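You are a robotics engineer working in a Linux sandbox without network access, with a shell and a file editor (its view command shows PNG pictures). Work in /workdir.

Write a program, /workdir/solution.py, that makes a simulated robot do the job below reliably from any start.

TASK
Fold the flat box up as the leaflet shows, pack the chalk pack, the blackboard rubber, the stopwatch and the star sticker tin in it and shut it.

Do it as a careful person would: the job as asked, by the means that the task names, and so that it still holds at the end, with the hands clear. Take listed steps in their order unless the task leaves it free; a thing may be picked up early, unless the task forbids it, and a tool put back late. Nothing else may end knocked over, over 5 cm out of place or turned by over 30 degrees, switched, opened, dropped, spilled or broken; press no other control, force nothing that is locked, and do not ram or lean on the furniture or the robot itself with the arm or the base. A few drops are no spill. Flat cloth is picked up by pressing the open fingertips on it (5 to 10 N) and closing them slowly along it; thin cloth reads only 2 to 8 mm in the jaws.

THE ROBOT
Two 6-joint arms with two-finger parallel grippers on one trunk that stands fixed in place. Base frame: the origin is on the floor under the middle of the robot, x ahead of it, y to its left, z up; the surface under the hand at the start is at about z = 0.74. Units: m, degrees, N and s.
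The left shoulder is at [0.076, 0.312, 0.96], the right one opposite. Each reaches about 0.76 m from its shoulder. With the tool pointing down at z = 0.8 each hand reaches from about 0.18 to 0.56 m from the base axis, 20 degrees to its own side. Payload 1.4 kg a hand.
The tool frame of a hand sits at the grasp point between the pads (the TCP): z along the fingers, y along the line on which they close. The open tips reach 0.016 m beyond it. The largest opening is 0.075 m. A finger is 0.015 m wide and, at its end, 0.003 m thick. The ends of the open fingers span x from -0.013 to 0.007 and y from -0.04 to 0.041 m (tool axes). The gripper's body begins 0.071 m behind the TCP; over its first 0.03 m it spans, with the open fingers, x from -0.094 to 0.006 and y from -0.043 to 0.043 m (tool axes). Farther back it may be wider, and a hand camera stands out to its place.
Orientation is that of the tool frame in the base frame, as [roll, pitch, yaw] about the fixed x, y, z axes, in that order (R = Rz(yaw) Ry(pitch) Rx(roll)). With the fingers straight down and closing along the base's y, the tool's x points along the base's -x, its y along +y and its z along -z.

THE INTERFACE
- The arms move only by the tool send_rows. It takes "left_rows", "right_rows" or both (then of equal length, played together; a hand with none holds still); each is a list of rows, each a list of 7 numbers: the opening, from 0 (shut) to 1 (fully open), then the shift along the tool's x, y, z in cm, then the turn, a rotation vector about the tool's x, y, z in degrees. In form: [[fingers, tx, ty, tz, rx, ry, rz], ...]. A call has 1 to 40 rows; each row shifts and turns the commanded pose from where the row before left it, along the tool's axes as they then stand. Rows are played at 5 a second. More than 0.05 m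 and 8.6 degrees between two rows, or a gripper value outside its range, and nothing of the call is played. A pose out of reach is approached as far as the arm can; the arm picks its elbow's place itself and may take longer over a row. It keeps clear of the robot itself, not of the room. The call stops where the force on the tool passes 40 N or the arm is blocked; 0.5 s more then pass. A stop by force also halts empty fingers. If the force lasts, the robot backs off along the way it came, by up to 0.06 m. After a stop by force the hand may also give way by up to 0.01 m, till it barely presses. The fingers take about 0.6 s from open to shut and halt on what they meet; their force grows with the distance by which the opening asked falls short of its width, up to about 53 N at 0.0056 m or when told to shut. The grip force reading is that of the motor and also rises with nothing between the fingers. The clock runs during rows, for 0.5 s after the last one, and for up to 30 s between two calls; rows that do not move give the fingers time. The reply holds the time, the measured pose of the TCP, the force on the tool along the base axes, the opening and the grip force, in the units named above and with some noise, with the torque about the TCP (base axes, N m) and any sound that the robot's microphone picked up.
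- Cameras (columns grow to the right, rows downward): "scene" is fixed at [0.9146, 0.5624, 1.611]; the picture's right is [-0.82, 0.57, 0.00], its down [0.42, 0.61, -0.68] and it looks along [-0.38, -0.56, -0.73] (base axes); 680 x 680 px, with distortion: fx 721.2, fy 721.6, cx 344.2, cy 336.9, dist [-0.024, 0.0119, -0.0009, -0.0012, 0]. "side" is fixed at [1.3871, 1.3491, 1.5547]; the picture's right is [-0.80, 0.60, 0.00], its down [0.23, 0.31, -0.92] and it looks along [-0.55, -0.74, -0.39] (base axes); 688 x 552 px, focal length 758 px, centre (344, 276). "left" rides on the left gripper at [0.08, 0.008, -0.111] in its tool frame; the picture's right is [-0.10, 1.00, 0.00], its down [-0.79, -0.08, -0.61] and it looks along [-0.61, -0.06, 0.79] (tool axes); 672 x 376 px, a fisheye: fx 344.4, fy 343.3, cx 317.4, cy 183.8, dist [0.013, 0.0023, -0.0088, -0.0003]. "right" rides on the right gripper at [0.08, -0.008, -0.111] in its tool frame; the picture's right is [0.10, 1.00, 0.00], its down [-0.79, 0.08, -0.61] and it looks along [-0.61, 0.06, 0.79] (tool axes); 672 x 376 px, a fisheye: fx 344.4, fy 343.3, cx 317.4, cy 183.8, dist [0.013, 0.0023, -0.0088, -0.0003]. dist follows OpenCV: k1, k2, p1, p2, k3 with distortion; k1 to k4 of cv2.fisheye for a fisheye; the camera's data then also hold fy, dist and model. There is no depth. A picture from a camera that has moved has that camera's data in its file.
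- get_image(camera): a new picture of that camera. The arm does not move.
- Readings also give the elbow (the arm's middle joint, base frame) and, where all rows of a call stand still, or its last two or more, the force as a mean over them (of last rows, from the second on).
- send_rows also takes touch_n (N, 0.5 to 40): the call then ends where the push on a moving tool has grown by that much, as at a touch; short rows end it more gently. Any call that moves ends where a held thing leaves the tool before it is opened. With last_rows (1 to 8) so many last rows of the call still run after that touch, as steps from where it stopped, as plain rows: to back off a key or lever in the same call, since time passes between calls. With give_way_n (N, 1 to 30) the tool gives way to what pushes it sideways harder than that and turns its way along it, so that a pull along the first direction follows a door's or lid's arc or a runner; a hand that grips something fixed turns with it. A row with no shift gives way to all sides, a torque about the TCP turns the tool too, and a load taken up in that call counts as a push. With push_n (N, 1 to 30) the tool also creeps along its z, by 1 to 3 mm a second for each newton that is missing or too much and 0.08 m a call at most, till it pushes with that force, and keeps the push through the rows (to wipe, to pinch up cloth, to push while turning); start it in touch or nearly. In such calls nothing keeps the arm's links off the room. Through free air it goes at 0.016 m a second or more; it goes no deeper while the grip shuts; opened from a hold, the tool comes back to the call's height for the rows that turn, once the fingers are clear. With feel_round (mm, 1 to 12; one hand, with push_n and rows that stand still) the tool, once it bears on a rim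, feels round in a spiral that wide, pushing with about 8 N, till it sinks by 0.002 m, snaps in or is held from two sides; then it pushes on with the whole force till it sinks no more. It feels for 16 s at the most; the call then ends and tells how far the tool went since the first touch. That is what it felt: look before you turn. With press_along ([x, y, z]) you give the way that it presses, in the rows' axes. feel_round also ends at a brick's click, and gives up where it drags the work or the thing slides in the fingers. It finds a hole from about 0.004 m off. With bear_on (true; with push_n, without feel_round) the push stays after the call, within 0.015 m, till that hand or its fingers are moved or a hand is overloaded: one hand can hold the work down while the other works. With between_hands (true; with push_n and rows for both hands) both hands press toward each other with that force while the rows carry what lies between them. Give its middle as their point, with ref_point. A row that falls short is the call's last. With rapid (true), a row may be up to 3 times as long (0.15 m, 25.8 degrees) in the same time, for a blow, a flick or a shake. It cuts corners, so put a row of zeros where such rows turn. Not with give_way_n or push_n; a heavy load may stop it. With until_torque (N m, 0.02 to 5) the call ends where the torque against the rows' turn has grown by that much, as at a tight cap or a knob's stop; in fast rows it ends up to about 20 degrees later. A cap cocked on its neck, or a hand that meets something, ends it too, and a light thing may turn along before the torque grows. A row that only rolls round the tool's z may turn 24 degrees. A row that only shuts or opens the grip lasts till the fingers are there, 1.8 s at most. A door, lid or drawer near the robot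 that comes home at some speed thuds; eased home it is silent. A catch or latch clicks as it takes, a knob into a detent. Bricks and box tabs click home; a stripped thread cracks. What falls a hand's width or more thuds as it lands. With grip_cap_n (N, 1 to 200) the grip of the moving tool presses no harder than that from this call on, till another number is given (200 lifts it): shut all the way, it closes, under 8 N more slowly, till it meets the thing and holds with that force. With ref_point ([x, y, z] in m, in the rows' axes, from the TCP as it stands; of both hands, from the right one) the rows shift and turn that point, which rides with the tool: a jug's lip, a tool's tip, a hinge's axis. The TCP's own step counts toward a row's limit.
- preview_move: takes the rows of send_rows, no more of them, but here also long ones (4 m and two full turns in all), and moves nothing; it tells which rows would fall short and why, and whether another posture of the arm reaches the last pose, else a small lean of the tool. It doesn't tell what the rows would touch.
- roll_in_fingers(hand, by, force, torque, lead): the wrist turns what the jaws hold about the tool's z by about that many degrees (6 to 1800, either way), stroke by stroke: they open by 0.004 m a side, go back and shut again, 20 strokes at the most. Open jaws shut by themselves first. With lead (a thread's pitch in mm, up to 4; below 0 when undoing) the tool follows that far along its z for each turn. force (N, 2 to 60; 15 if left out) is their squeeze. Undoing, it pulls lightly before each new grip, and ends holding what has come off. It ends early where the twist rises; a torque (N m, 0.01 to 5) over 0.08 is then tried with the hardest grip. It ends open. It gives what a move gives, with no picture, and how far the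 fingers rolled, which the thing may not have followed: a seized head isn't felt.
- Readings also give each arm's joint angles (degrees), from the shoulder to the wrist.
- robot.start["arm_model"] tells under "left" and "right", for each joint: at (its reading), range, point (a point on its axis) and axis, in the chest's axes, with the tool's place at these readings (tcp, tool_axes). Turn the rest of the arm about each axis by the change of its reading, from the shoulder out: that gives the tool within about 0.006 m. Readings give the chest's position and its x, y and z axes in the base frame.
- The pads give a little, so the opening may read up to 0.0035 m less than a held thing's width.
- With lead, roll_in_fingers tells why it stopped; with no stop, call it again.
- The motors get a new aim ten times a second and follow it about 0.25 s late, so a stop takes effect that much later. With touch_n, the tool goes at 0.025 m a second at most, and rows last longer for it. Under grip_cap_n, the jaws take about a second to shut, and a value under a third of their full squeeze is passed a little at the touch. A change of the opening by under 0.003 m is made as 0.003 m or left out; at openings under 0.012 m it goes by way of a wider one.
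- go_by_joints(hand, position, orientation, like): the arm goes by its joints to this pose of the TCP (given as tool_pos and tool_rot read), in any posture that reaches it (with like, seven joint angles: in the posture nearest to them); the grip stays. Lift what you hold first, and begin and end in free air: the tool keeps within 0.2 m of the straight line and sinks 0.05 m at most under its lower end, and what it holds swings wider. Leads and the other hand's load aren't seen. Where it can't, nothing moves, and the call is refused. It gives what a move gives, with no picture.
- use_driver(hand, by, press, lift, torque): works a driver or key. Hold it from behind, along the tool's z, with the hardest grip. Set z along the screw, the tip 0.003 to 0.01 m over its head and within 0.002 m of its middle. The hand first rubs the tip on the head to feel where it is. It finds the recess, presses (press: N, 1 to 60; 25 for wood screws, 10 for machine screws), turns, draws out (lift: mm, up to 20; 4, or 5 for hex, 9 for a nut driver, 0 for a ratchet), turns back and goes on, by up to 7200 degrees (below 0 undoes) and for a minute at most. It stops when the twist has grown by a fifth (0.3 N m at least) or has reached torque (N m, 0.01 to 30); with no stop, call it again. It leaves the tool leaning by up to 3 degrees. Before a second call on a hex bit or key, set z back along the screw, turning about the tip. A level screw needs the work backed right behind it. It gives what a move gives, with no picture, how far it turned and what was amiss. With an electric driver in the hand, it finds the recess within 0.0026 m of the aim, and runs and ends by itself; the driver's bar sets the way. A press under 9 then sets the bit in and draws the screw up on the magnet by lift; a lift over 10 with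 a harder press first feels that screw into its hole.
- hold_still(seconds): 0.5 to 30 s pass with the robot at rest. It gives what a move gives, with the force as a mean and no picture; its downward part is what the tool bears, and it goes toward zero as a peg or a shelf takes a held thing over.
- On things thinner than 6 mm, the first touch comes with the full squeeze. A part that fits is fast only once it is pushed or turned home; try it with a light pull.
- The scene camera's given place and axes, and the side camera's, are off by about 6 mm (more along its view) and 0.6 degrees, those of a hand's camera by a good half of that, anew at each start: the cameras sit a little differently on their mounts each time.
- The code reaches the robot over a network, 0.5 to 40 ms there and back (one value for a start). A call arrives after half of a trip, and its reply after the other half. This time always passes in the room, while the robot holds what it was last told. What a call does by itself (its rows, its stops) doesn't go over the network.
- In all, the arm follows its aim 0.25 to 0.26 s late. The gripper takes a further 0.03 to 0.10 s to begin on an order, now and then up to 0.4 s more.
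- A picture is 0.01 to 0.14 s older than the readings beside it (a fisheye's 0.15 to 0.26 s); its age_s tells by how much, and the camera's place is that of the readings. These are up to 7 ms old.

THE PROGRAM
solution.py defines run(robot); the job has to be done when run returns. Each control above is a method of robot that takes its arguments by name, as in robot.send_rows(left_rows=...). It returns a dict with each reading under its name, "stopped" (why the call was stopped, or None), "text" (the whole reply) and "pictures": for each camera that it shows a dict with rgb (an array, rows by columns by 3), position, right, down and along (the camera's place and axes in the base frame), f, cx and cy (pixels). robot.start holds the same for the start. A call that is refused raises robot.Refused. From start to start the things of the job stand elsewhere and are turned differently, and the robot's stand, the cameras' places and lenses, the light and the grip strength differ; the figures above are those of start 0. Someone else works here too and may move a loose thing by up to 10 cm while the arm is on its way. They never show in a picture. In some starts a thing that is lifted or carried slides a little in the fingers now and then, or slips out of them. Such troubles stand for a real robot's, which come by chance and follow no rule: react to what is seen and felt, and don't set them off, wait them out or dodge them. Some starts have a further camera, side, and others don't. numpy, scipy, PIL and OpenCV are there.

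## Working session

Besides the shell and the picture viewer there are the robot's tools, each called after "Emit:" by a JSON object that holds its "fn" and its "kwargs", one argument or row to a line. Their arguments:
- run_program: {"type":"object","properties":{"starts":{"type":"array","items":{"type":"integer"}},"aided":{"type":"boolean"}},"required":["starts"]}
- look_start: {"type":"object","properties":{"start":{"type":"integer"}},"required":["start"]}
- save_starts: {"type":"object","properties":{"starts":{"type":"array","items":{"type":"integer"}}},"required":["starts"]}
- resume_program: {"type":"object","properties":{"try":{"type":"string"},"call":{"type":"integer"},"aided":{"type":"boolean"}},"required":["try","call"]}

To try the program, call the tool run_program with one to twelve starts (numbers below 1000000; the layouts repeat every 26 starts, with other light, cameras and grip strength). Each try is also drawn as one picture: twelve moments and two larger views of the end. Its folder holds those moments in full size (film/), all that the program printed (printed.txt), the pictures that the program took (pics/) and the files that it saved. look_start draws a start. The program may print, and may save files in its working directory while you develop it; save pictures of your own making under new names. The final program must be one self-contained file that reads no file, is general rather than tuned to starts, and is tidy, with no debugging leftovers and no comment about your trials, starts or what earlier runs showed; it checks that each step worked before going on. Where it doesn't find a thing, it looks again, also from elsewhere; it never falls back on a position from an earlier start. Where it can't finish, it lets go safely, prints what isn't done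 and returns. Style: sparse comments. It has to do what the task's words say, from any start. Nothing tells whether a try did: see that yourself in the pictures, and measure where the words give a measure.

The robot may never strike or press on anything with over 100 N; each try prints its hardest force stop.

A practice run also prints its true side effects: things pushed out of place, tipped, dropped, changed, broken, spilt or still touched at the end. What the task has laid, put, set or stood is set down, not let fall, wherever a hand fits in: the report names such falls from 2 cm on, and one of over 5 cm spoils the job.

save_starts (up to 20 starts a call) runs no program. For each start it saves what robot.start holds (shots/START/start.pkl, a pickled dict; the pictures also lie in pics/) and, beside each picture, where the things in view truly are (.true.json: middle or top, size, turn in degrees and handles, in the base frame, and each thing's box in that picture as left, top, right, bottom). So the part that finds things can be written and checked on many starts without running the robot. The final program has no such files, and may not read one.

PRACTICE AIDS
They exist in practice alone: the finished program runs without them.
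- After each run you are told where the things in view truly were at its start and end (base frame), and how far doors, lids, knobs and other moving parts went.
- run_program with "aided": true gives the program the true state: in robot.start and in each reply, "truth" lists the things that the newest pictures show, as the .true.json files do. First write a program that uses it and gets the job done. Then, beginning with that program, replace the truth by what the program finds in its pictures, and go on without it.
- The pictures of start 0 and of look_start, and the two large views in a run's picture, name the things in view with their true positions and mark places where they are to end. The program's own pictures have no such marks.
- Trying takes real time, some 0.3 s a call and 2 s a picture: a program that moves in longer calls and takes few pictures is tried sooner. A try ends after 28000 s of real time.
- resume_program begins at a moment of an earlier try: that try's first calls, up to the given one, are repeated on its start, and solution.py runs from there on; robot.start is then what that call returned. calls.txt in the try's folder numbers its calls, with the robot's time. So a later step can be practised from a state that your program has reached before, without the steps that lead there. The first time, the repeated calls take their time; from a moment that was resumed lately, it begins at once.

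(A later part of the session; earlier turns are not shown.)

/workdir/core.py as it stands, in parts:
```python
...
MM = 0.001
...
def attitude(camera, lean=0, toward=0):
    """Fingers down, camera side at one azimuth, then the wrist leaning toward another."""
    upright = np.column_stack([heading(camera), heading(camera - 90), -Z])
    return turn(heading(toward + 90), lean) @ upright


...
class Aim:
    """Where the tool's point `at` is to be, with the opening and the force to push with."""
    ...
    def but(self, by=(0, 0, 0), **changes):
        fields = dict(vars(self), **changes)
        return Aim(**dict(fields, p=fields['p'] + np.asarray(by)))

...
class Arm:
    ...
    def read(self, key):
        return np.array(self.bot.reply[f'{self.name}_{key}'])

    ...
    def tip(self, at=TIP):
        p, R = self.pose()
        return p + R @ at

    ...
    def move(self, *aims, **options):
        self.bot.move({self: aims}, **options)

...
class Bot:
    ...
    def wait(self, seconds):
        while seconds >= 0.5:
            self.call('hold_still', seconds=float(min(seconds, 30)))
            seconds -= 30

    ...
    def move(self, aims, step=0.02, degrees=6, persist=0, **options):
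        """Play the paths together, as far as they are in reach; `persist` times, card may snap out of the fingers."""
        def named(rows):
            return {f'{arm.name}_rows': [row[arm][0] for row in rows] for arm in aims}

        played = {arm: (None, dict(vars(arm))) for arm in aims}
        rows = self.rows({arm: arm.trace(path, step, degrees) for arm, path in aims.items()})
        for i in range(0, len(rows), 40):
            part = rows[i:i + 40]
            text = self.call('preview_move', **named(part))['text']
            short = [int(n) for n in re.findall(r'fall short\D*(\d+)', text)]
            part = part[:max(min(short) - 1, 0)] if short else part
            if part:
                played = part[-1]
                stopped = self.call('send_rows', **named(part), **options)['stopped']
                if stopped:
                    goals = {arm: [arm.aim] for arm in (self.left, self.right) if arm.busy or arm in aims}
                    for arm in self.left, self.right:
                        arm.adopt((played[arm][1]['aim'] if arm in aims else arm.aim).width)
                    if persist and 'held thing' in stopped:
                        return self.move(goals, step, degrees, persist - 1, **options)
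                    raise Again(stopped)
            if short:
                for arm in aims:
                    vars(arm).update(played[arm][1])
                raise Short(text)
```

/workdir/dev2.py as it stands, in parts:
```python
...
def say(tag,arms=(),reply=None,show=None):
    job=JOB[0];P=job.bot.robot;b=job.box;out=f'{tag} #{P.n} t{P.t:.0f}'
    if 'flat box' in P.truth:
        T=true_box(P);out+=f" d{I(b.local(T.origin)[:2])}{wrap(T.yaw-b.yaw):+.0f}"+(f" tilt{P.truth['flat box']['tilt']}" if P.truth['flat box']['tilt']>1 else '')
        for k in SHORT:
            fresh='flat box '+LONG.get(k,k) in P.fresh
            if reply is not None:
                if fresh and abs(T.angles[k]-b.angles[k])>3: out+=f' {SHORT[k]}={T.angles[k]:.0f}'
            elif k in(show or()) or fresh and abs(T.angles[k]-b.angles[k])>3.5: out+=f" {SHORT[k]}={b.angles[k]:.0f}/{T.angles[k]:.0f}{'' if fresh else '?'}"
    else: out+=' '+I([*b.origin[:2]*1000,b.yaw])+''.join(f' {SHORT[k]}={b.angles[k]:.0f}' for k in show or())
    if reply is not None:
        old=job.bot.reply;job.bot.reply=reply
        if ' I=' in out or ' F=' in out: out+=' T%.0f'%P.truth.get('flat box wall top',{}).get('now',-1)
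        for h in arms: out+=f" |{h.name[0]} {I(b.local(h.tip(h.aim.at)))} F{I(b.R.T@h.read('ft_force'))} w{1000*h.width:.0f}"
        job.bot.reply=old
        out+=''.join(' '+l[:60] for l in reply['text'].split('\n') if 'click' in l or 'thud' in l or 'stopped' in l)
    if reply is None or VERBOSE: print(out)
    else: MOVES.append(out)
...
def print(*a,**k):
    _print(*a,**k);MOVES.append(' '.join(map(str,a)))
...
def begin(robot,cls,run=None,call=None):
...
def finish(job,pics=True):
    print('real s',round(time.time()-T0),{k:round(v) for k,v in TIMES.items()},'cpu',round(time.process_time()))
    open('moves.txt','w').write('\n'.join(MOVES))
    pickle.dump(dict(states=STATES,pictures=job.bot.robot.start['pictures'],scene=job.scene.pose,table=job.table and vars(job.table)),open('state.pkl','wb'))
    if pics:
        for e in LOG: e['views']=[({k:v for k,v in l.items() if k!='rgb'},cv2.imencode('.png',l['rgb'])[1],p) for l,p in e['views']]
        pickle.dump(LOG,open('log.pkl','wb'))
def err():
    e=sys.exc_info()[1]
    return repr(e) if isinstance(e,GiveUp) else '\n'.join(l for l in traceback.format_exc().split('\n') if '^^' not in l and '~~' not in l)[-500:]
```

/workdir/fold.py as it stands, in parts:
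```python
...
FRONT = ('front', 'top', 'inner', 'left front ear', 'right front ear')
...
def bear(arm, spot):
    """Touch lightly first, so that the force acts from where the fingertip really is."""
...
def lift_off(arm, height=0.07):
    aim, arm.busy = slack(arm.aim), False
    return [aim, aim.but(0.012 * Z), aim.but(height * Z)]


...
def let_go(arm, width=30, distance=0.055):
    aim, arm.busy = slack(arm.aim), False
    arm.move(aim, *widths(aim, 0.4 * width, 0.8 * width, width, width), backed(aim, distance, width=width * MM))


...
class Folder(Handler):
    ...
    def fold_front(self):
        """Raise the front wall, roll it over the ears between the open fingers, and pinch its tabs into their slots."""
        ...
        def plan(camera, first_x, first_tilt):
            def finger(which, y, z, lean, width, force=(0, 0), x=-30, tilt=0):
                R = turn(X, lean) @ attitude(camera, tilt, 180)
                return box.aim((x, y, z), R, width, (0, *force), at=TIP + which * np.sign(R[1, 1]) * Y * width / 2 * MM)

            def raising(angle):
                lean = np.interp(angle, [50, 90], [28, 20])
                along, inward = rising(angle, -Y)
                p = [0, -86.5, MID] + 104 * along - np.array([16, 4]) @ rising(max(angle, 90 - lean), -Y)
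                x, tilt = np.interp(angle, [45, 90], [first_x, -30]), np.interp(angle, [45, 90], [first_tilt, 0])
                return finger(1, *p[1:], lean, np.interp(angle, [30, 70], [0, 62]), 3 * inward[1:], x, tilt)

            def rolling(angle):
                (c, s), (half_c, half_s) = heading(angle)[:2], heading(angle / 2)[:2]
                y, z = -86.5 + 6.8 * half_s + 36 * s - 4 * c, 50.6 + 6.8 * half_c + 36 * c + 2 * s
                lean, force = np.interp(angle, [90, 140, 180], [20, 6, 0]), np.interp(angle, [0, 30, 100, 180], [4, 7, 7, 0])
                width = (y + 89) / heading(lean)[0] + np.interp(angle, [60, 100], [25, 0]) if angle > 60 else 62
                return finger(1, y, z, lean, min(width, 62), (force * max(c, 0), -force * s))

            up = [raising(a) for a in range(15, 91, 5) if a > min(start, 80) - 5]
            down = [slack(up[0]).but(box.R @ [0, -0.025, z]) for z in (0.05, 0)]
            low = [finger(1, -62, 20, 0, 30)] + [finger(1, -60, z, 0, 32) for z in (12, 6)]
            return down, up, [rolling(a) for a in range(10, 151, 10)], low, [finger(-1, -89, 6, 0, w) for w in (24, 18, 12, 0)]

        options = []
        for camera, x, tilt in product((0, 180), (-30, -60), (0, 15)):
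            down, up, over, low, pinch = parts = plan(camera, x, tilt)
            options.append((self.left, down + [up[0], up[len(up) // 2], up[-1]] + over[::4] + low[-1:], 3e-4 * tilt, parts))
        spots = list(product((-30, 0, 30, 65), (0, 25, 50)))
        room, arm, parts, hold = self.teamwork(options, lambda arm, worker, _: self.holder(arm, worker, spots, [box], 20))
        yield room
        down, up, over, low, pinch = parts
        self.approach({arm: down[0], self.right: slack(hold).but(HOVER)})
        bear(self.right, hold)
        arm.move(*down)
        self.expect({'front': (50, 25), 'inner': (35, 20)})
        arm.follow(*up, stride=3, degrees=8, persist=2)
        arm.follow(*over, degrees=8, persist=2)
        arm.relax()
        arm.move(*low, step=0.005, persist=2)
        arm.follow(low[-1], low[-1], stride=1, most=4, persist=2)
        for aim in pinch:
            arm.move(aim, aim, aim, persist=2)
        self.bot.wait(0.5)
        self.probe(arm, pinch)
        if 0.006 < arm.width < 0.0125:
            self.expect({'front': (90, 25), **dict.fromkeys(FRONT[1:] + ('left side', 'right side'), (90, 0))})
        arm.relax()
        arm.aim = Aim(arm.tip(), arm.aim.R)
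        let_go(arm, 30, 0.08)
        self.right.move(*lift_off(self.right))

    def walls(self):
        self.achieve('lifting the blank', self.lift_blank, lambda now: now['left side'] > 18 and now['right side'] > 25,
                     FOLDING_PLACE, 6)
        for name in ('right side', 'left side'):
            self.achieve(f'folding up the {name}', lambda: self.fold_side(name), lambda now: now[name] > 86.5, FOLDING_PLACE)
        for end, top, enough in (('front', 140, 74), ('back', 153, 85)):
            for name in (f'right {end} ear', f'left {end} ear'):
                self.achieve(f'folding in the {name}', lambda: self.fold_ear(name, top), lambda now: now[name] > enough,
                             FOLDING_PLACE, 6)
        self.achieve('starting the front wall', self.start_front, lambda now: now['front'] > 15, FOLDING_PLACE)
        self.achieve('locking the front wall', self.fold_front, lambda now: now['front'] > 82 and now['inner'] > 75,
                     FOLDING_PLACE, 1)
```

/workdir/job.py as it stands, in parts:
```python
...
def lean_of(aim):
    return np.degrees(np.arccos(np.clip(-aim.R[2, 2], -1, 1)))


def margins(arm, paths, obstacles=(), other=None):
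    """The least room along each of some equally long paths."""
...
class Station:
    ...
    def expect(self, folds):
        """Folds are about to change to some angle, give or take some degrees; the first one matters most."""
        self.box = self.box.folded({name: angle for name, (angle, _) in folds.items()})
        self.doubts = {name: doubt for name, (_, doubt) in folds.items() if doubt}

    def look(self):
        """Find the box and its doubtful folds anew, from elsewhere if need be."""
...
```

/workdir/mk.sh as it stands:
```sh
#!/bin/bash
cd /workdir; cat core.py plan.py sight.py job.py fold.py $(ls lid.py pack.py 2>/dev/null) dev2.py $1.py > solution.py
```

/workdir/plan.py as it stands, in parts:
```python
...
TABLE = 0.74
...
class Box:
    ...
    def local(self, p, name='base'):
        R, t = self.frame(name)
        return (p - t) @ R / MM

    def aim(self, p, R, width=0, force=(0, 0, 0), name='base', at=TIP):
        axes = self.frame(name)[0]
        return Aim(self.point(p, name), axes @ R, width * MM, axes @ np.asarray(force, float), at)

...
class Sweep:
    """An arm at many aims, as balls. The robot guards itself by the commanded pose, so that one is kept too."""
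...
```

Emit:
{"fn": "resume_program", "kwargs": {
  "try": "068_start6",
  "call": 568,
  "aided": true
}}

```text
start 6: the program ran to its end; ended at 887 s after 96 calls; force stops 0; side effects: none; picture: runs/070_start6/film.png
truly, at the start (base frame, m): flat box middle [0.339, -0.198, 0.741], turned -73.0 degrees; chalk pack middle [0.557, 0.215, 0.754], turned -90.0 degrees; flat box inside top [0.341, -0.198, 0.743], turned -73.0 degrees; blackboard rubber middle [0.464, 0.218, 0.754], turned -97.0 degrees; stopwatch middle [0.551, 0.102, 0.753], turned -83.0 degrees; star sticker tin middle [0.456, 0.109, 0.753], turned -108.0 degrees; flat box left side middle [0.302, -0.078, 0.741], turned to 0.0 degrees (shut 90.0, open 0.0); flat box left back ear middle [0.408, -0.045, 0.741], turned to 0.0 degrees (shut 90.0, open 0.0); flat box left front ear middle [0.194, -0.111, 0.741], turned to 0.0 degrees (shut 90.0, open 0.0); flat box back wall middle [0.445, -0.165, 0.741], turned to 0.0 degrees (shut 90.0, open 0.0); flat box front wall middle [0.233, -0.231, 0.741], turned to 0.0 degrees (shut 90.0, open 0.0); flat box wall top middle [0.206, -0.24, 0.741], turned to -0.0 degrees (shut 90.0, open 0.0); flat box inner wall middle [0.18, -0.248, 0.741], turned to -0.0 degrees (shut 90.0, open 0.0); flat box right side middle [0.376, -0.319, 0.741], turned to 0.0 degrees (shut 90.0, open 0.0); flat box left lid wing middle [0.515, -0.022, 0.741], turned to 0.0 degrees (shut 90.0, open 0.0); flat box lid middle [0.547, -0.134, 0.741], turned to 0.0 degrees (shut 90.0, open 0.0)
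truly, at the end (base frame, m): flat box middle [0.375, -0.15, 0.742], turned -131.0 degrees; chalk pack middle [0.557, 0.215, 0.754], turned -90.0 degrees; flat box inside top [0.377, -0.151, 0.743], turned -131.0 degrees; blackboard rubber middle [0.464, 0.218, 0.754], turned -97.0 degrees; stopwatch middle [0.551, 0.102, 0.753], turned -83.0 degrees; star sticker tin middle [0.456, 0.109, 0.753], turned -108.0 degrees; flat box right lid wing middle [0.465, -0.382, 0.742], turned to 0.1 degrees (shut 90.0, open 0.0); flat box right back ear middle [0.39, -0.261, 0.766], turned to 89.1 degrees (shut 90.0, open 0.0); flat box right side middle [0.309, -0.226, 0.766], turned to 90.1 degrees (shut 90.0, open 0.0); desk things tray middle [0.506, 0.166, 0.746], turned -93.0 degrees; flat box back wall middle [0.459, -0.223, 0.742], turned to 0.1 degrees (shut 90.0, open 0.0); flat box lid middle [0.539, -0.293, 0.742], turned to -0.1 degrees (shut 90.0, open 0.0); flat box right front ear middle [0.265, -0.15, 0.766], turned to 89.6 degrees (shut 90.0, open 0.0); flat box lid flap middle [0.616, -0.36, 0.742], turned to 0.2 degrees (shut 90.0, open 0.0); flat box left back ear middle [0.487, -0.149, 0.766], turned to 89.7 degrees (shut 90.0, open 0.0); flat box wall top middle [0.312, -0.095, 0.792], turned to 69.7 degrees (shut 90.0, open 0.0)
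truly, parts that move: flat box left side turns from 90 (shut) to 0 (open) degrees: 0 at the start, 0 to 90.1 on the way, 90.1 at the end; flat box left back ear turns from 90 (shut) to 0 (open) degrees: 0 at the start, 0 to 89.7 on the way, 89.7 at the end; flat box left front ear turns from 90 (shut) to 0 (open) degrees: 0 at the start, 0 to 93.4 on the way, 89.6 at the end; flat box back wall turns from 90 (shut) to 0 (open) degrees: 0 at the start, 0 to 0.1 on the way, 0.1 at the end; flat box front wall turns from 90 (shut) to 0 (open) degrees: 0 at the start, 0 to 90.6 on the way, 89.8 at the end; flat box wall top turns from 90 (shut) to 0 (open) degrees: -0 at the start, -0 to 98.5 on the way, 69.7 at the end; flat box inner wall turns from 90 (shut) to 0 (open) degrees: -0 at the start, -0 to 109.7 on the way, 108.5 at the end; flat box right side turns from 90 (shut) to 0 (open) degrees: 0 at the start, 0 to 90.1 on the way, 90.1 at the end
  look v3 s0.79 #579 t828 d(-2,-6)+1
clicks 0 ['stopped', 'text', 'time_s', 'chest position', 'chest axes', 'truth', 'pictures']
wait
  . #636 t863 d(-2,-4)+1 Ls=90 LF=90 RF=90 F=89 I=84 T78 |l (-26,-78,19) F(-1,2,3) w16 |r (2,51,2) F(0,0,18) w0
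down
  . #638 t864 d(-2,-4)+1 Ls=90 LF=90 RF=90 F=89 I=85 T76 |l (-27,-79,18) F(-2,-1,12) w14 |r (2,51,2) F(0,0,18) w0
open
  . #640 t866 d(-2,-4)+1 Ls=90 LF=90 RF=90 F=89 I=85 T75 |l (-26,-79,19) F(-1,4,3) w14 |r (2,51,2) F(-1,0,18) w0
again
  . #642 t867 d(-2,-4)+1 Ls=90 LF=90 RF=90 F=90 I=89 T70 |l (-26,-81,19) F(-2,1,3) w9 |r (2,51,2) F(0,0,18) w0
open
  . #644 t869 d(-2,-4)+1 Ls=90 LF=90 RF=90 F=90 I=89 T70 |l (-29,-81,18) F(-1,1,1) w16 |r (2,51,2) F(-1,0,18) w0
shift
  . #646 t870 d(-3,-5)+1 Ls=90 LF=90 RF=90 F=90 I=89 T70 |l (-51,-84,19) F(2,5,-2) w16 |r (2,50,2) F(-1,1,18) w0
again
  . #648 t871 d(-2,-6)+1 Ls=90 LF=90 RF=90 F=90 I=90 T70 |l (-51,-82,19) F(1,7,0) w9 |r (2,50,2) F(0,1,18) w0
down
  . #650 t873 d(-2,-6)+1 Ls=90 LF=90 RF=90 F=90 I=90 T70 |l (-52,-83,17) F(2,6,12) w9 |r (2,50,2) F(0,0,17) w0
clicks 0
  . #652 t876 d(-2,-6)+1 |l (-52,-84,95) F(0,-5,-2) w30 |r (2,50,2) F(-1,0,19) w0
  . #654 t878 d(-2,-6)+1 |r (-2,51,71) F(1,-1,-2) w0
  . #661 t884 d(-3,-5)+1 |l (-310,-297,206) F(-2,5,2) w30
  . #663 t887 d(-3,-5)+1 |r (227,152,202) F(-3,4,2) w0
  look v3 s0.83 #664 t887 d(-3,-5)+1 F=92/90?
real s 124 {'preview_move': 11, 'send_rows': 95, 'hold_still': 6, 'get_image': 8} cpu 4
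```

```bash
cd /workdir; grep -B12 '^clicks' runs/070*/moves.txt | head -13 | sed 's/ LF=[0-9]* RF=[0-9]*//; s/ |r (.*F/ |r F/; s/ t[0-9]* / /' | cut -c1-140
```

```text
  . #611 d(-2,-6)+1 Ls=90 F=91 I=51 T93 |l (-28,-45,44) F(-2,-7,4) w42 |r F(-1,1,18) w0
  . #613 d(-2,-6)+1 Ls=90 F=90 I=56 T98 |l (-27,-51,40) F(-2,-4,4) w36 |r F(-2,1,18) w0
  . #615 d(-2,-6)+1 Ls=90 F=90 I=59 T98 |l (-27,-55,38) F(-2,-8,9) w31 |r F(-2,2,19) w0
  . #617 d(-2,-6)+1 Ls=90 F=90 I=61 T98 |l (-29,-54,36) F(0,-2,11) w31 |r F(-1,1,20) w0
  . #619 d(-2,-6)+1 Ls=90 F=90 I=61 T98 |l (-29,-54,36) F(0,-3,12) w31 |r F(-1,1,18) w0
  . #621 d(-2,-6)+1 Ls=90 F=90 I=71 T98 |l (-27,-55,22) F(-1,-2,10) w31 |r F(-2,1,19) w0
  . #623 d(-2,-6)+1 Ls=90 F=90 I=76 T97 |l (-27,-86,20) F(2,0,1) w26 |r F(-1,1,1) w0 stopped in row 2 (left hand): the held thing left the t
  . #625 d(-2,-4)+1 Ls=90 F=90 I=78 T98 |l (-26,-86,20) F(0,0,1) w23 |r F(0,-1,1) w0 stopped in row 2 (left hand): the held thing left the t
  . #627 d(-2,-4)+1 Ls=90 F=90 I=78 T98 |l (-27,-86,18) F(0,3,6) w23 |r F(1,0,18) w0
  . #629 d(-2,-4)+1 Ls=90 F=89 I=80 T96 |l (-27,-84,19) F(-1,2,4) w21 |r F(0,1,19) w0
  . #631 d(-2,-4)+1 Ls=90 F=89 I=81 T88 |l (-26,-82,19) F(0,2,4) w19 |r F(0,-1,18) w0
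  . #633 d(-2,-4)+1 Ls=90 F=89 I=83 T81 |l (-26,-78,19) F(-2,2,4) w16 |r F(0,0,18) w0
clicks 0 ['stopped', 'text', 'time_s', 'chest position', 'chest axes', 'truth', 'pictures']
```

```bash
cd /workdir && python - <<'E'
s=open('fold.py').read()
a=s.index("        arm.move(*low, step=0.005");b=s.index("        self.bot.wait(0.5)\n        self.probe")
s=s[:a]+'''        arm.move(*low, step=0.005, persist=2)
        for width in (21, 18, 15, 15):
            if box.local(arm.tip())[2] > 9:
                arm.move(*[pinch(width)] * 3, persist=3)
                arm.move(*[pinch(width + 9)] * 3, persist=3)
        for width in (18, 12):
            arm.move(*[pinch(width)] * 3, persist=3)
'''+s[b:]
s=s.replace("low, [finger(-1, -89, 6, 0, w) for w in (24, 18, 12, 0)]","low, lambda width: finger(-1, -89, 5, 0, width)")
open('fold.py','w').write(s)
E
cat > x2.py <<'E'
def run(robot):
    job=begin(robot,Folder,'068_start6',568)
    def probe(arm,pinch):
        b=job.bot;globals()['VERBOSE']=True;g=pinch(0);box=job.box;R=job.right
        def go(tag,*aims,**k):
            if b.clicks<2: print(tag);arm.move(*aims,persist=3,**k)
        go('cap6',*[g]*8,grip_cap_n=6)
        go('cap15',*[g]*8,grip_cap_n=15)
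        if b.clicks<2:
            c=[box.aim((x,-83,53),attitude(cam,l,0)) for x in(55,70,85) for cam in range(0,360,45) for l in(0,15,30,40)]
            m=margins(R,[[a,a.but(.03*Z)] for a in c],[],Sweep(arm,[arm.aim]));a=c[np.argmax(np.minimum(m,.015)-[1e-4*lean_of(a) for a in c])];print(m.max(),lean_of(a))
            R.move(*lift_off(R,.085));R.move(a.but(.03*Z));R.move(a.but(.005*Z),a.but(force=-5*Z));R.busy=True
            for f in(12,20): 
                if b.clicks<2: R.move(a.but(force=-f*Z),a.but(force=-f*Z),persist=2)
        go('full',*[g]*6,grip_cap_n=200)
        go('open',*[pinch(12)]*4)
        go('full',*[g]*6)
        print('clicks',b.clicks)
    Folder.probe=staticmethod(probe)
    try:
        for r in job.fold_front(): pass
        job.look()
    except Exception: print(err())
    finally: finish(job)
E
./mk.sh x2; sed -i "s/    if reply is None or VERBOSE: print(out)/    if reply is not None: out=re.sub(r' (LF|RF|Ls|Rs)=(8[7-9]|9[0-5])| t\\\\d+','',out).replace('stopped in row','STOP')\n    if reply is None or VERBOSE: print(out)/" dev2.py; ./mk.sh x2; grep -n "STOP" dev2.py
```

```text
41:    if reply is not None: out=re.sub(r' (LF|RF|Ls|Rs)=(8[7-9]|9[0-5])| t\d+','',out).replace('stopped in row','STOP')
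```

Emit:
{"fn": "resume_program", "kwargs": {
  "try": "068_start6",
  "call": 568,
  "aided": true
}}

```text
start 6: the program ran to its end; ended at 908 s after 108 calls; force stops 0; side effects: none; picture: runs/071_start6/film.png
truly, at the start (base frame, m): flat box middle [0.339, -0.198, 0.741], turned -73.0 degrees; chalk pack middle [0.557, 0.215, 0.754], turned -90.0 degrees; flat box inside top [0.341, -0.198, 0.743], turned -73.0 degrees; blackboard rubber middle [0.464, 0.218, 0.754], turned -97.0 degrees; stopwatch middle [0.551, 0.102, 0.753], turned -83.0 degrees; star sticker tin middle [0.456, 0.109, 0.753], turned -108.0 degrees; flat box left side middle [0.302, -0.078, 0.741], turned to 0.0 degrees (shut 90.0, open 0.0); flat box left back ear middle [0.408, -0.045, 0.741], turned to 0.0 degrees (shut 90.0, open 0.0); flat box left front ear middle [0.194, -0.111, 0.741], turned to 0.0 degrees (shut 90.0, open 0.0); flat box back wall middle [0.445, -0.165, 0.741], turned to 0.0 degrees (shut 90.0, open 0.0); flat box front wall middle [0.233, -0.231, 0.741], turned to 0.0 degrees (shut 90.0, open 0.0); flat box wall top middle [0.206, -0.24, 0.741], turned to -0.0 degrees (shut 90.0, open 0.0); flat box inner wall middle [0.18, -0.248, 0.741], turned to -0.0 degrees (shut 90.0, open 0.0); flat box right side middle [0.376, -0.319, 0.741], turned to 0.0 degrees (shut 90.0, open 0.0); flat box left lid wing middle [0.515, -0.022, 0.741], turned to 0.0 degrees (shut 90.0, open 0.0); flat box lid middle [0.547, -0.134, 0.741], turned to 0.0 degrees (shut 90.0, open 0.0)
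truly, at the end (base frame, m): flat box middle [0.376, -0.15, 0.742], turned -131.0 degrees; chalk pack middle [0.557, 0.215, 0.754], turned -90.0 degrees; flat box inside top [0.377, -0.151, 0.743], turned -131.0 degrees; blackboard rubber middle [0.464, 0.218, 0.754], turned -97.0 degrees; stopwatch middle [0.551, 0.102, 0.753], turned -83.0 degrees; star sticker tin middle [0.456, 0.109, 0.753], turned -108.0 degrees; flat box left side middle [0.442, -0.074, 0.766], turned to 90.4 degrees (shut 90.0, open 0.0); flat box left front ear middle [0.36, -0.041, 0.766], turned to 89.6 degrees (shut 90.0, open 0.0); flat box wall top middle [0.312, -0.096, 0.791], turned to 88.9 degrees (shut 90.0, open 0.0); flat box inner wall middle [0.315, -0.098, 0.767], turned to 90.3 degrees (shut 90.0, open 0.0); flat box front wall middle [0.31, -0.093, 0.766], turned to 89.4 degrees (shut 90.0, open 0.0); flat box left back ear middle [0.487, -0.149, 0.766], turned to 89.7 degrees (shut 90.0, open 0.0); flat box right front ear middle [0.265, -0.15, 0.766], turned to 89.6 degrees (shut 90.0, open 0.0); flat box back wall middle [0.46, -0.223, 0.742], turned to -0.0 degrees (shut 90.0, open 0.0); flat box right side middle [0.309, -0.227, 0.766], turned to 90.3 degrees (shut 90.0, open 0.0); flat box right back ear middle [0.39, -0.261, 0.766], turned to 89.1 degrees (shut 90.0, open 0.0)
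truly, parts that move: flat box left side turns from 90 (shut) to 0 (open) degrees: 0 at the start, 0 to 90.4 on the way, 90.4 at the end; flat box left back ear turns from 90 (shut) to 0 (open) degrees: 0 at the start, 0 to 89.7 on the way, 89.7 at the end; flat box left front ear turns from 90 (shut) to 0 (open) degrees: 0 at the start, 0 to 93.6 on the way, 89.6 at the end; flat box back wall turns from 90 (shut) to 0 (open) degrees: 0 at the start, -1.5 to 0 on the way, -0 at the end; flat box front wall turns from 90 (shut) to 0 (open) degrees: 0 at the start, 0 to 90.6 on the way, 89.4 at the end; flat box wall top turns from 90 (shut) to 0 (open) degrees: -0 at the start, -0 to 98.6 on the way, 88.9 at the end; flat box inner wall turns from 90 (shut) to 0 (open) degrees: -0 at the start, -0 to 108.1 on the way, 90.3 at the end; flat box right side turns from 90 (shut) to 0 (open) degrees: 0 at the start, 0 to 90.3 on the way, 90.3 at the end
  look v3 s0.80 #579 t828 d(-2,-6)+1
cap6
  . #640 d(-2,-4)+1 F=89 I=84 T78 |l (-27,-78,17) F(-1,6,2) w16 |r (2,51,2) F(-2,2,19) w0
cap15
  . #642 d(-2,-4)+1 F=89 I=85 T77 |l (-27,-78,17) F(0,6,2) w16 |r (2,51,2) F(-2,2,18) w0
7.40461051464067e-05 1.7075472925031877e-06
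  . #644 d(-2,-4)+1 F=89 I=85 T77 |r (-1,50,86) F(1,-1,-2) w0
  . #646 d(-2,-4)+1 F=89 I=85 T76 |r (84,-81,82) F(-3,1,-1) w0
  . #648 d(-2,-4)+1 F=89 I=85 T76 |r (89,-83,54) F(-1,1,13) w0
  . #650 d(-2,-4)+1 F=89 I=85 T76 |r (90,-83,53) F(0,2,21) w0
  . #652 d(-2,-4)+1 F=89 I=85 T76 |r (93,-84,50) F(1,1,26) w0
full
  . #654 d(-2,-4)+1 F=89 I=87 T72 |l (-28,-79,17) F(0,3,2) w13 |r (94,-84,50) F(1,1,26) w0
open
  . #656 d(-2,-4)+1 F=89 I=87 T72 |l (-28,-85,16) F(-1,-7,4) w13 |r (94,-84,50) F(0,0,26) w0
full
  . #658 d(-2,-4)+1 tilt2 F=90 I=90 T72 |l (-28,-82,17) F(-1,6,3) w8 |r (94,-86,51) F(2,1,25) w0
clicks 0
  . #660 d(-3,-5)+1 |l (-30,-80,95) F(-1,-3,-2) w30 |r (92,-83,49) F(2,2,24) w0 heard: click, click
  . #662 d(-3,-5)+1 |r (84,-81,122) F(-1,0,-2) w0
  . #669 d(-3,-7)+1 |l (-309,-299,209) F(-2,4,2) w30
  . #671 d(-3,-7)+1 |r (231,148,202) F(1,-3,-3) w0
  . #674 d(-3,-7)+1 |r (-83,-25,154) F(7,0,-1) w0
  look v4 s0.81 #676 t908 d(-3,-7)+1 F=90/89
real s 160 {'preview_move': 9, 'send_rows': 127, 'hold_still': 7, 'get_image': 10} cpu 7
```

```bash
cd /workdir; grep -B11 '^cap6' runs/071*/moves.txt | sed 's/ |r (.*F/ |r F/' | cut -c1-110
```

```text
  . #617 d(-3,-5)+1 F=90 I=61 T99 |l (-29,-54,36) F(0,-5,10) w31 |r F(-2,1,18) w0
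  . #619 d(-2,-4)+1 F=90 I=69 T98 |l (-29,-85,35) F(0,2,9) w22 |r F(-2,2,19) w0
  . #621 d(-2,-4)+1 F=90 I=69 T98 |l (-29,-85,27) F(-1,-7,7) w30 |r F(-3,2,18) w0
  . #623 d(-2,-4)+1 F=90 I=79 T97 |l (-27,-85,26) F(-1,3,7) w19 |r F(-2,3,19) w0
  . #625 d(-2,-4)+1 F=89 I=74 T97 |l (-29,-85,21) F(0,-9,6) w28 |r F(-2,3,18) w0
  . #627 d(-2,-4)+1 F=89 I=81 T91 |l (-28,-84,20) F(0,3,4) w19 |r F(-2,2,19) w0
  . #629 d(-2,-4)+1 F=89 I=79 T97 |l (-29,-87,19) F(-1,-7,6) w22 |r F(-3,2,18) w0
  . #631 d(-2,-4)+1 F=89 I=81 T88 |l (-28,-84,19) F(0,3,4) w19 |r F(-2,3,18) w0
  . #633 d(-2,-4)+1 F=89 I=79 T93 |l (-28,-86,16) F(-2,-10,4) w24 |r F(-2,2,18) w0
  . #635 d(-2,-4)+1 F=89 I=81 T89 |l (-28,-85,17) F(1,4,2) w20 |r F(-2,1,18) w0
  . #637 d(-2,-4)+1 F=90 I=84 T77 |l (-28,-83,17) F(1,3,3) w16 |r F(-1,2,18) w0
cap6
```

```bash
cd /workdir && python - <<'E'
s=open('core.py').read()
s=s.replace("if persist and 'held thing' in stopped:","if persist:")
s=s.replace("`persist` times, card may snap out of the fingers.","`persist` times, go on after a stop.")
open('core.py','w').write(s)
s=open('fold.py').read()
a=s.index("        arm.move(*low, step=0.005");b=s.index("    def walls(")
s=s[:a]+'''        arm.move(*low, step=0.005, persist=2)
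        for width in (21, 18, 18, 18):
            if box.local(arm.tip())[2] > 9:
                arm.move(*[pinch(width)] * 3, *[pinch(width + 11, 7)] * 4, persist=3)
        arm.move(*[pinch(width) for width in (21, 21, 16, 16, 12, 12)], persist=3)
        self.seat_tabs(pinch)
        arm.aim = Aim(arm.tip(), arm.aim.R)
        let_go(arm, 30, 0.08)
        self.right.move(*lift_off(self.right, 0.04 if self.right.aim.p[2] > TABLE + 0.03 else 0.08))

    def seat_tabs(self, pinch):
        """Pinch the double wall flat; if its tabs don't click in, press on its top and loosen the pinch."""
        left, right, clicks = self.left, self.right, self.bot.clicks
        for force in (0, 18, 24, 29, 33):
            for _ in range(4):
                left.move(*[pinch(0)] * 5, persist=3)
                if left.width < 0.0105:
                    break
                left.move(*[pinch(left.width / MM + 5, 6)] * 3, persist=3)
            if force == 18:
                tops = [self.box.aim((x, -83, 53), attitude(camera, lean, 0))
                        for x, camera, lean in product((50, 65, 80), range(0, 360, 30), (0, 12, 24))]
                room = margins(right, [[top, top.but(0.03 * Z)] for top in tops], [], Sweep(left, [left.aim]))
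                top = tops[np.argmax(np.minimum(room, 0.01) - [2e-4 * lean_of(top) for top in tops])]
                right.move(*lift_off(right, 0.085), top.but(0.03 * Z))
                bear(right, top.but(force=-force * Z))
            if force:
                right.move(right.aim.but(force=-force * Z), persist=2)
            if self.bot.clicks < clicks + 2:
                left.move(*[pinch(12.5)] * 5, persist=3)
            if self.bot.clicks >= clicks + 2:
                break
        self.expect({'front': (90, 25), **dict.fromkeys(FRONT[1:] + ('left side', 'right side'), (90, 0))})

'''+s[b:]
s=s.replace("lambda width: finger(-1, -89, 5, 0, width)","lambda width, push=0: finger(-1, -89, 6, 0, width, (0, -push))")
s=s.replace("x=-30, tilt=0):","x=-40, tilt=0):").replace("[first_x, -30]","[first_x, -40]").replace("product((0, 180), (-30, -60), (0, 15))","product((0, 180), (-40, -60), (0, 15))")
open('fold.py','w').write(s)
E
cat > x2.py <<'E'
def run(robot):
    job=begin(robot,Folder,'068_start6',568)
    try:
        for r in job.fold_front(): pass
        job.look()
    except Exception: print(err())
    finally: finish(job)
E
./mk.sh x2
```

```text
(no output)
```

Emit:
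{"fn": "resume_program", "kwargs": {
  "try": "068_start6",
  "call": 568,
  "aided": true
}}

```text
start 6: the program ran to its end; ended at 892 s after 80 calls; force stops 0; side effects: none; picture: runs/072_start6/film.png
truly, at the start (base frame, m): flat box middle [0.339, -0.198, 0.741], turned -73.0 degrees; chalk pack middle [0.557, 0.215, 0.754], turned -90.0 degrees; flat box inside top [0.341, -0.198, 0.743], turned -73.0 degrees; blackboard rubber middle [0.464, 0.218, 0.754], turned -97.0 degrees; stopwatch middle [0.551, 0.102, 0.753], turned -83.0 degrees; star sticker tin middle [0.456, 0.109, 0.753], turned -108.0 degrees; flat box left side middle [0.302, -0.078, 0.741], turned to 0.0 degrees (shut 90.0, open 0.0); flat box left back ear middle [0.408, -0.045, 0.741], turned to 0.0 degrees (shut 90.0, open 0.0); flat box left front ear middle [0.194, -0.111, 0.741], turned to 0.0 degrees (shut 90.0, open 0.0); flat box back wall middle [0.445, -0.165, 0.741], turned to 0.0 degrees (shut 90.0, open 0.0); flat box front wall middle [0.233, -0.231, 0.741], turned to 0.0 degrees (shut 90.0, open 0.0); flat box wall top middle [0.206, -0.24, 0.741], turned to -0.0 degrees (shut 90.0, open 0.0); flat box inner wall middle [0.18, -0.248, 0.741], turned to -0.0 degrees (shut 90.0, open 0.0); flat box right side middle [0.376, -0.319, 0.741], turned to 0.0 degrees (shut 90.0, open 0.0); flat box left lid wing middle [0.515, -0.022, 0.741], turned to 0.0 degrees (shut 90.0, open 0.0); flat box lid middle [0.547, -0.134, 0.741], turned to 0.0 degrees (shut 90.0, open 0.0)
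truly, at the end (base frame, m): flat box middle [0.376, -0.149, 0.742], turned -131.0 degrees; chalk pack middle [0.557, 0.215, 0.754], turned -90.0 degrees; flat box inside top [0.377, -0.15, 0.743], turned -131.0 degrees; blackboard rubber middle [0.464, 0.218, 0.754], turned -97.0 degrees; stopwatch middle [0.551, 0.102, 0.753], turned -83.0 degrees; star sticker tin middle [0.456, 0.109, 0.753], turned -108.0 degrees; flat box left side middle [0.442, -0.072, 0.766], turned to 90.2 degrees (shut 90.0, open 0.0); flat box left front ear middle [0.359, -0.04, 0.766], turned to 89.6 degrees (shut 90.0, open 0.0); flat box wall top middle [0.312, -0.095, 0.79], turned to 91.8 degrees (shut 90.0, open 0.0); flat box inner wall middle [0.315, -0.098, 0.766], turned to 87.4 degrees (shut 90.0, open 0.0); flat box front wall middle [0.31, -0.093, 0.766], turned to 89.4 degrees (shut 90.0, open 0.0); flat box left back ear middle [0.487, -0.147, 0.766], turned to 89.7 degrees (shut 90.0, open 0.0); flat box right front ear middle [0.265, -0.15, 0.766], turned to 89.6 degrees (shut 90.0, open 0.0); flat box back wall middle [0.46, -0.222, 0.742], turned to -0.1 degrees (shut 90.0, open 0.0); flat box right side middle [0.31, -0.226, 0.766], turned to 90.2 degrees (shut 90.0, open 0.0); flat box right back ear middle [0.391, -0.26, 0.766], turned to 89.1 degrees (shut 90.0, open 0.0)
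truly, parts that move: flat box left side turns from 90 (shut) to 0 (open) degrees: 0 at the start, 0 to 90.2 on the way, 90.2 at the end; flat box left back ear turns from 90 (shut) to 0 (open) degrees: 0 at the start, 0 to 89.7 on the way, 89.7 at the end; flat box left front ear turns from 90 (shut) to 0 (open) degrees: 0 at the start, 0 to 93.4 on the way, 89.6 at the end; flat box back wall turns from 90 (shut) to 0 (open) degrees: 0 at the start, -1.4 to 0 on the way, -0.1 at the end; flat box front wall turns from 90 (shut) to 0 (open) degrees: 0 at the start, 0 to 90.6 on the way, 89.4 at the end; flat box wall top turns from 90 (shut) to 0 (open) degrees: -0 at the start, -0 to 98.6 on the way, 91.8 at the end; flat box inner wall turns from 90 (shut) to 0 (open) degrees: -0 at the start, -0 to 110.9 on the way, 87.4 at the end; flat box right side turns from 90 (shut) to 0 (open) degrees: 0 at the start, 0 to 90.3 on the way, 90.2 at the end
  look v4 s0.82 #648 t892 d(-3,-7)+1 F=90/89
real s 126 {'preview_move': 7, 'send_rows': 104, 'hold_still': 3, 'get_image': 6} cpu 6
```

```bash
cd /workdir; tail -22 runs/072*/moves.txt | cut -c1-120
```

```text
  . #602 d(-1,-4)+0 F=91 I=52 T93 |l (-38,-47,44) F(-1,-7,5) w42 |r (33,0,2) F(-1,2,19) w0
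  . #604 d(-1,-4)+0 F=90 I=56 T98 |l (-38,-50,40) F(-2,-9,5) w36 |r (33,0,2) F(0,2,18) w0
  . #606 d(-1,-4)+0 F=90 I=58 T98 |l (-38,-54,39) F(-2,-10,9) w32 |r (33,0,2) F(0,2,19) w0
  . #608 d(-1,-4)+0 F=90 I=61 T99 |l (-40,-53,36) F(-1,-1,12) w31 |r (33,0,2) F(0,2,20) w0
  . #610 d(-1,-4)+0 F=90 I=76 T98 |l (-41,-85,8) F(0,-2,6) w32 |r (33,0,2) F(1,2,20) w0
  . #612 d(-2,-5)+0 F=90 I=89 T70 |l (-40,-86,9) F(0,-1,-1) w12 |r (31,0,4) F(0,0,1) w0 STOP 7 (left hand): the held thi
  . #614 d(-2,-5)+0 F=90 I=89 T70 |l (-40,-87,6) F(0,3,0) w12 |r (33,0,2) F(-1,2,19) w0
  . #616 d(-2,-5)+1 F=90 I=90 T70 |l (-40,-81,7) F(-1,9,1) w9 |r (32,0,2) F(-3,2,19) w0
  . #618 d(-2,-5)+1 F=90 I=89 T70 |l (-40,-88,8) F(-2,-6,2) w13 |r (32,0,2) F(-2,2,19) w0
  . #620 d(-2,-5)+1 F=90 I=90 T69 |l (-40,-82,8) F(1,10,0) w9 |r (32,0,2) F(-1,3,19) w0
  . #622 d(-3,-5)+1 F=90 I=90 T72 |r (82,-82,81) F(-2,3,0) w0
  . #624 d(-3,-5)+1 tilt2 F=90 I=90 T72 |r (85,-83,54) F(5,0,18) w0
  . #626 d(-3,-5)+1 tilt2 F=90 I=90 T72 |r (86,-83,53) F(0,0,21) w0
  . #628 d(-3,-6)+1 tilt2 F=90 I=90 T72 |r (86,-83,53) F(1,0,22) w0
  . #630 d(-3,-7)+2 F=90 I=90 T90 |l (-41,-88,8) F(0,-6,1) w13 |r (86,-81,51) F(0,0,18) w0 heard: click, click
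  . #632 d(-3,-6)+1 |l (-41,-83,86) F(-1,3,-2) w30 |r (86,-81,51) F(1,-1,19) w0
  . #634 d(-3,-6)+1 |r (86,-82,92) F(1,0,-3) w0
  . #641 d(-3,-6)+1 |l (-312,-297,207) F(-2,4,2) w30
  . #643 d(-3,-6)+1 |r (234,147,203) F(0,-5,-2) w0
  . #646 d(-3,-6)+1 |r (-82,-26,151) F(8,-2,-2) w0
  look v4 s0.82 #648 t892 d(-3,-7)+1 F=90/89
real s 126 {'preview_move': 7, 'send_rows': 104, 'hold_still': 3, 'get_image': 6} cpu 6
```

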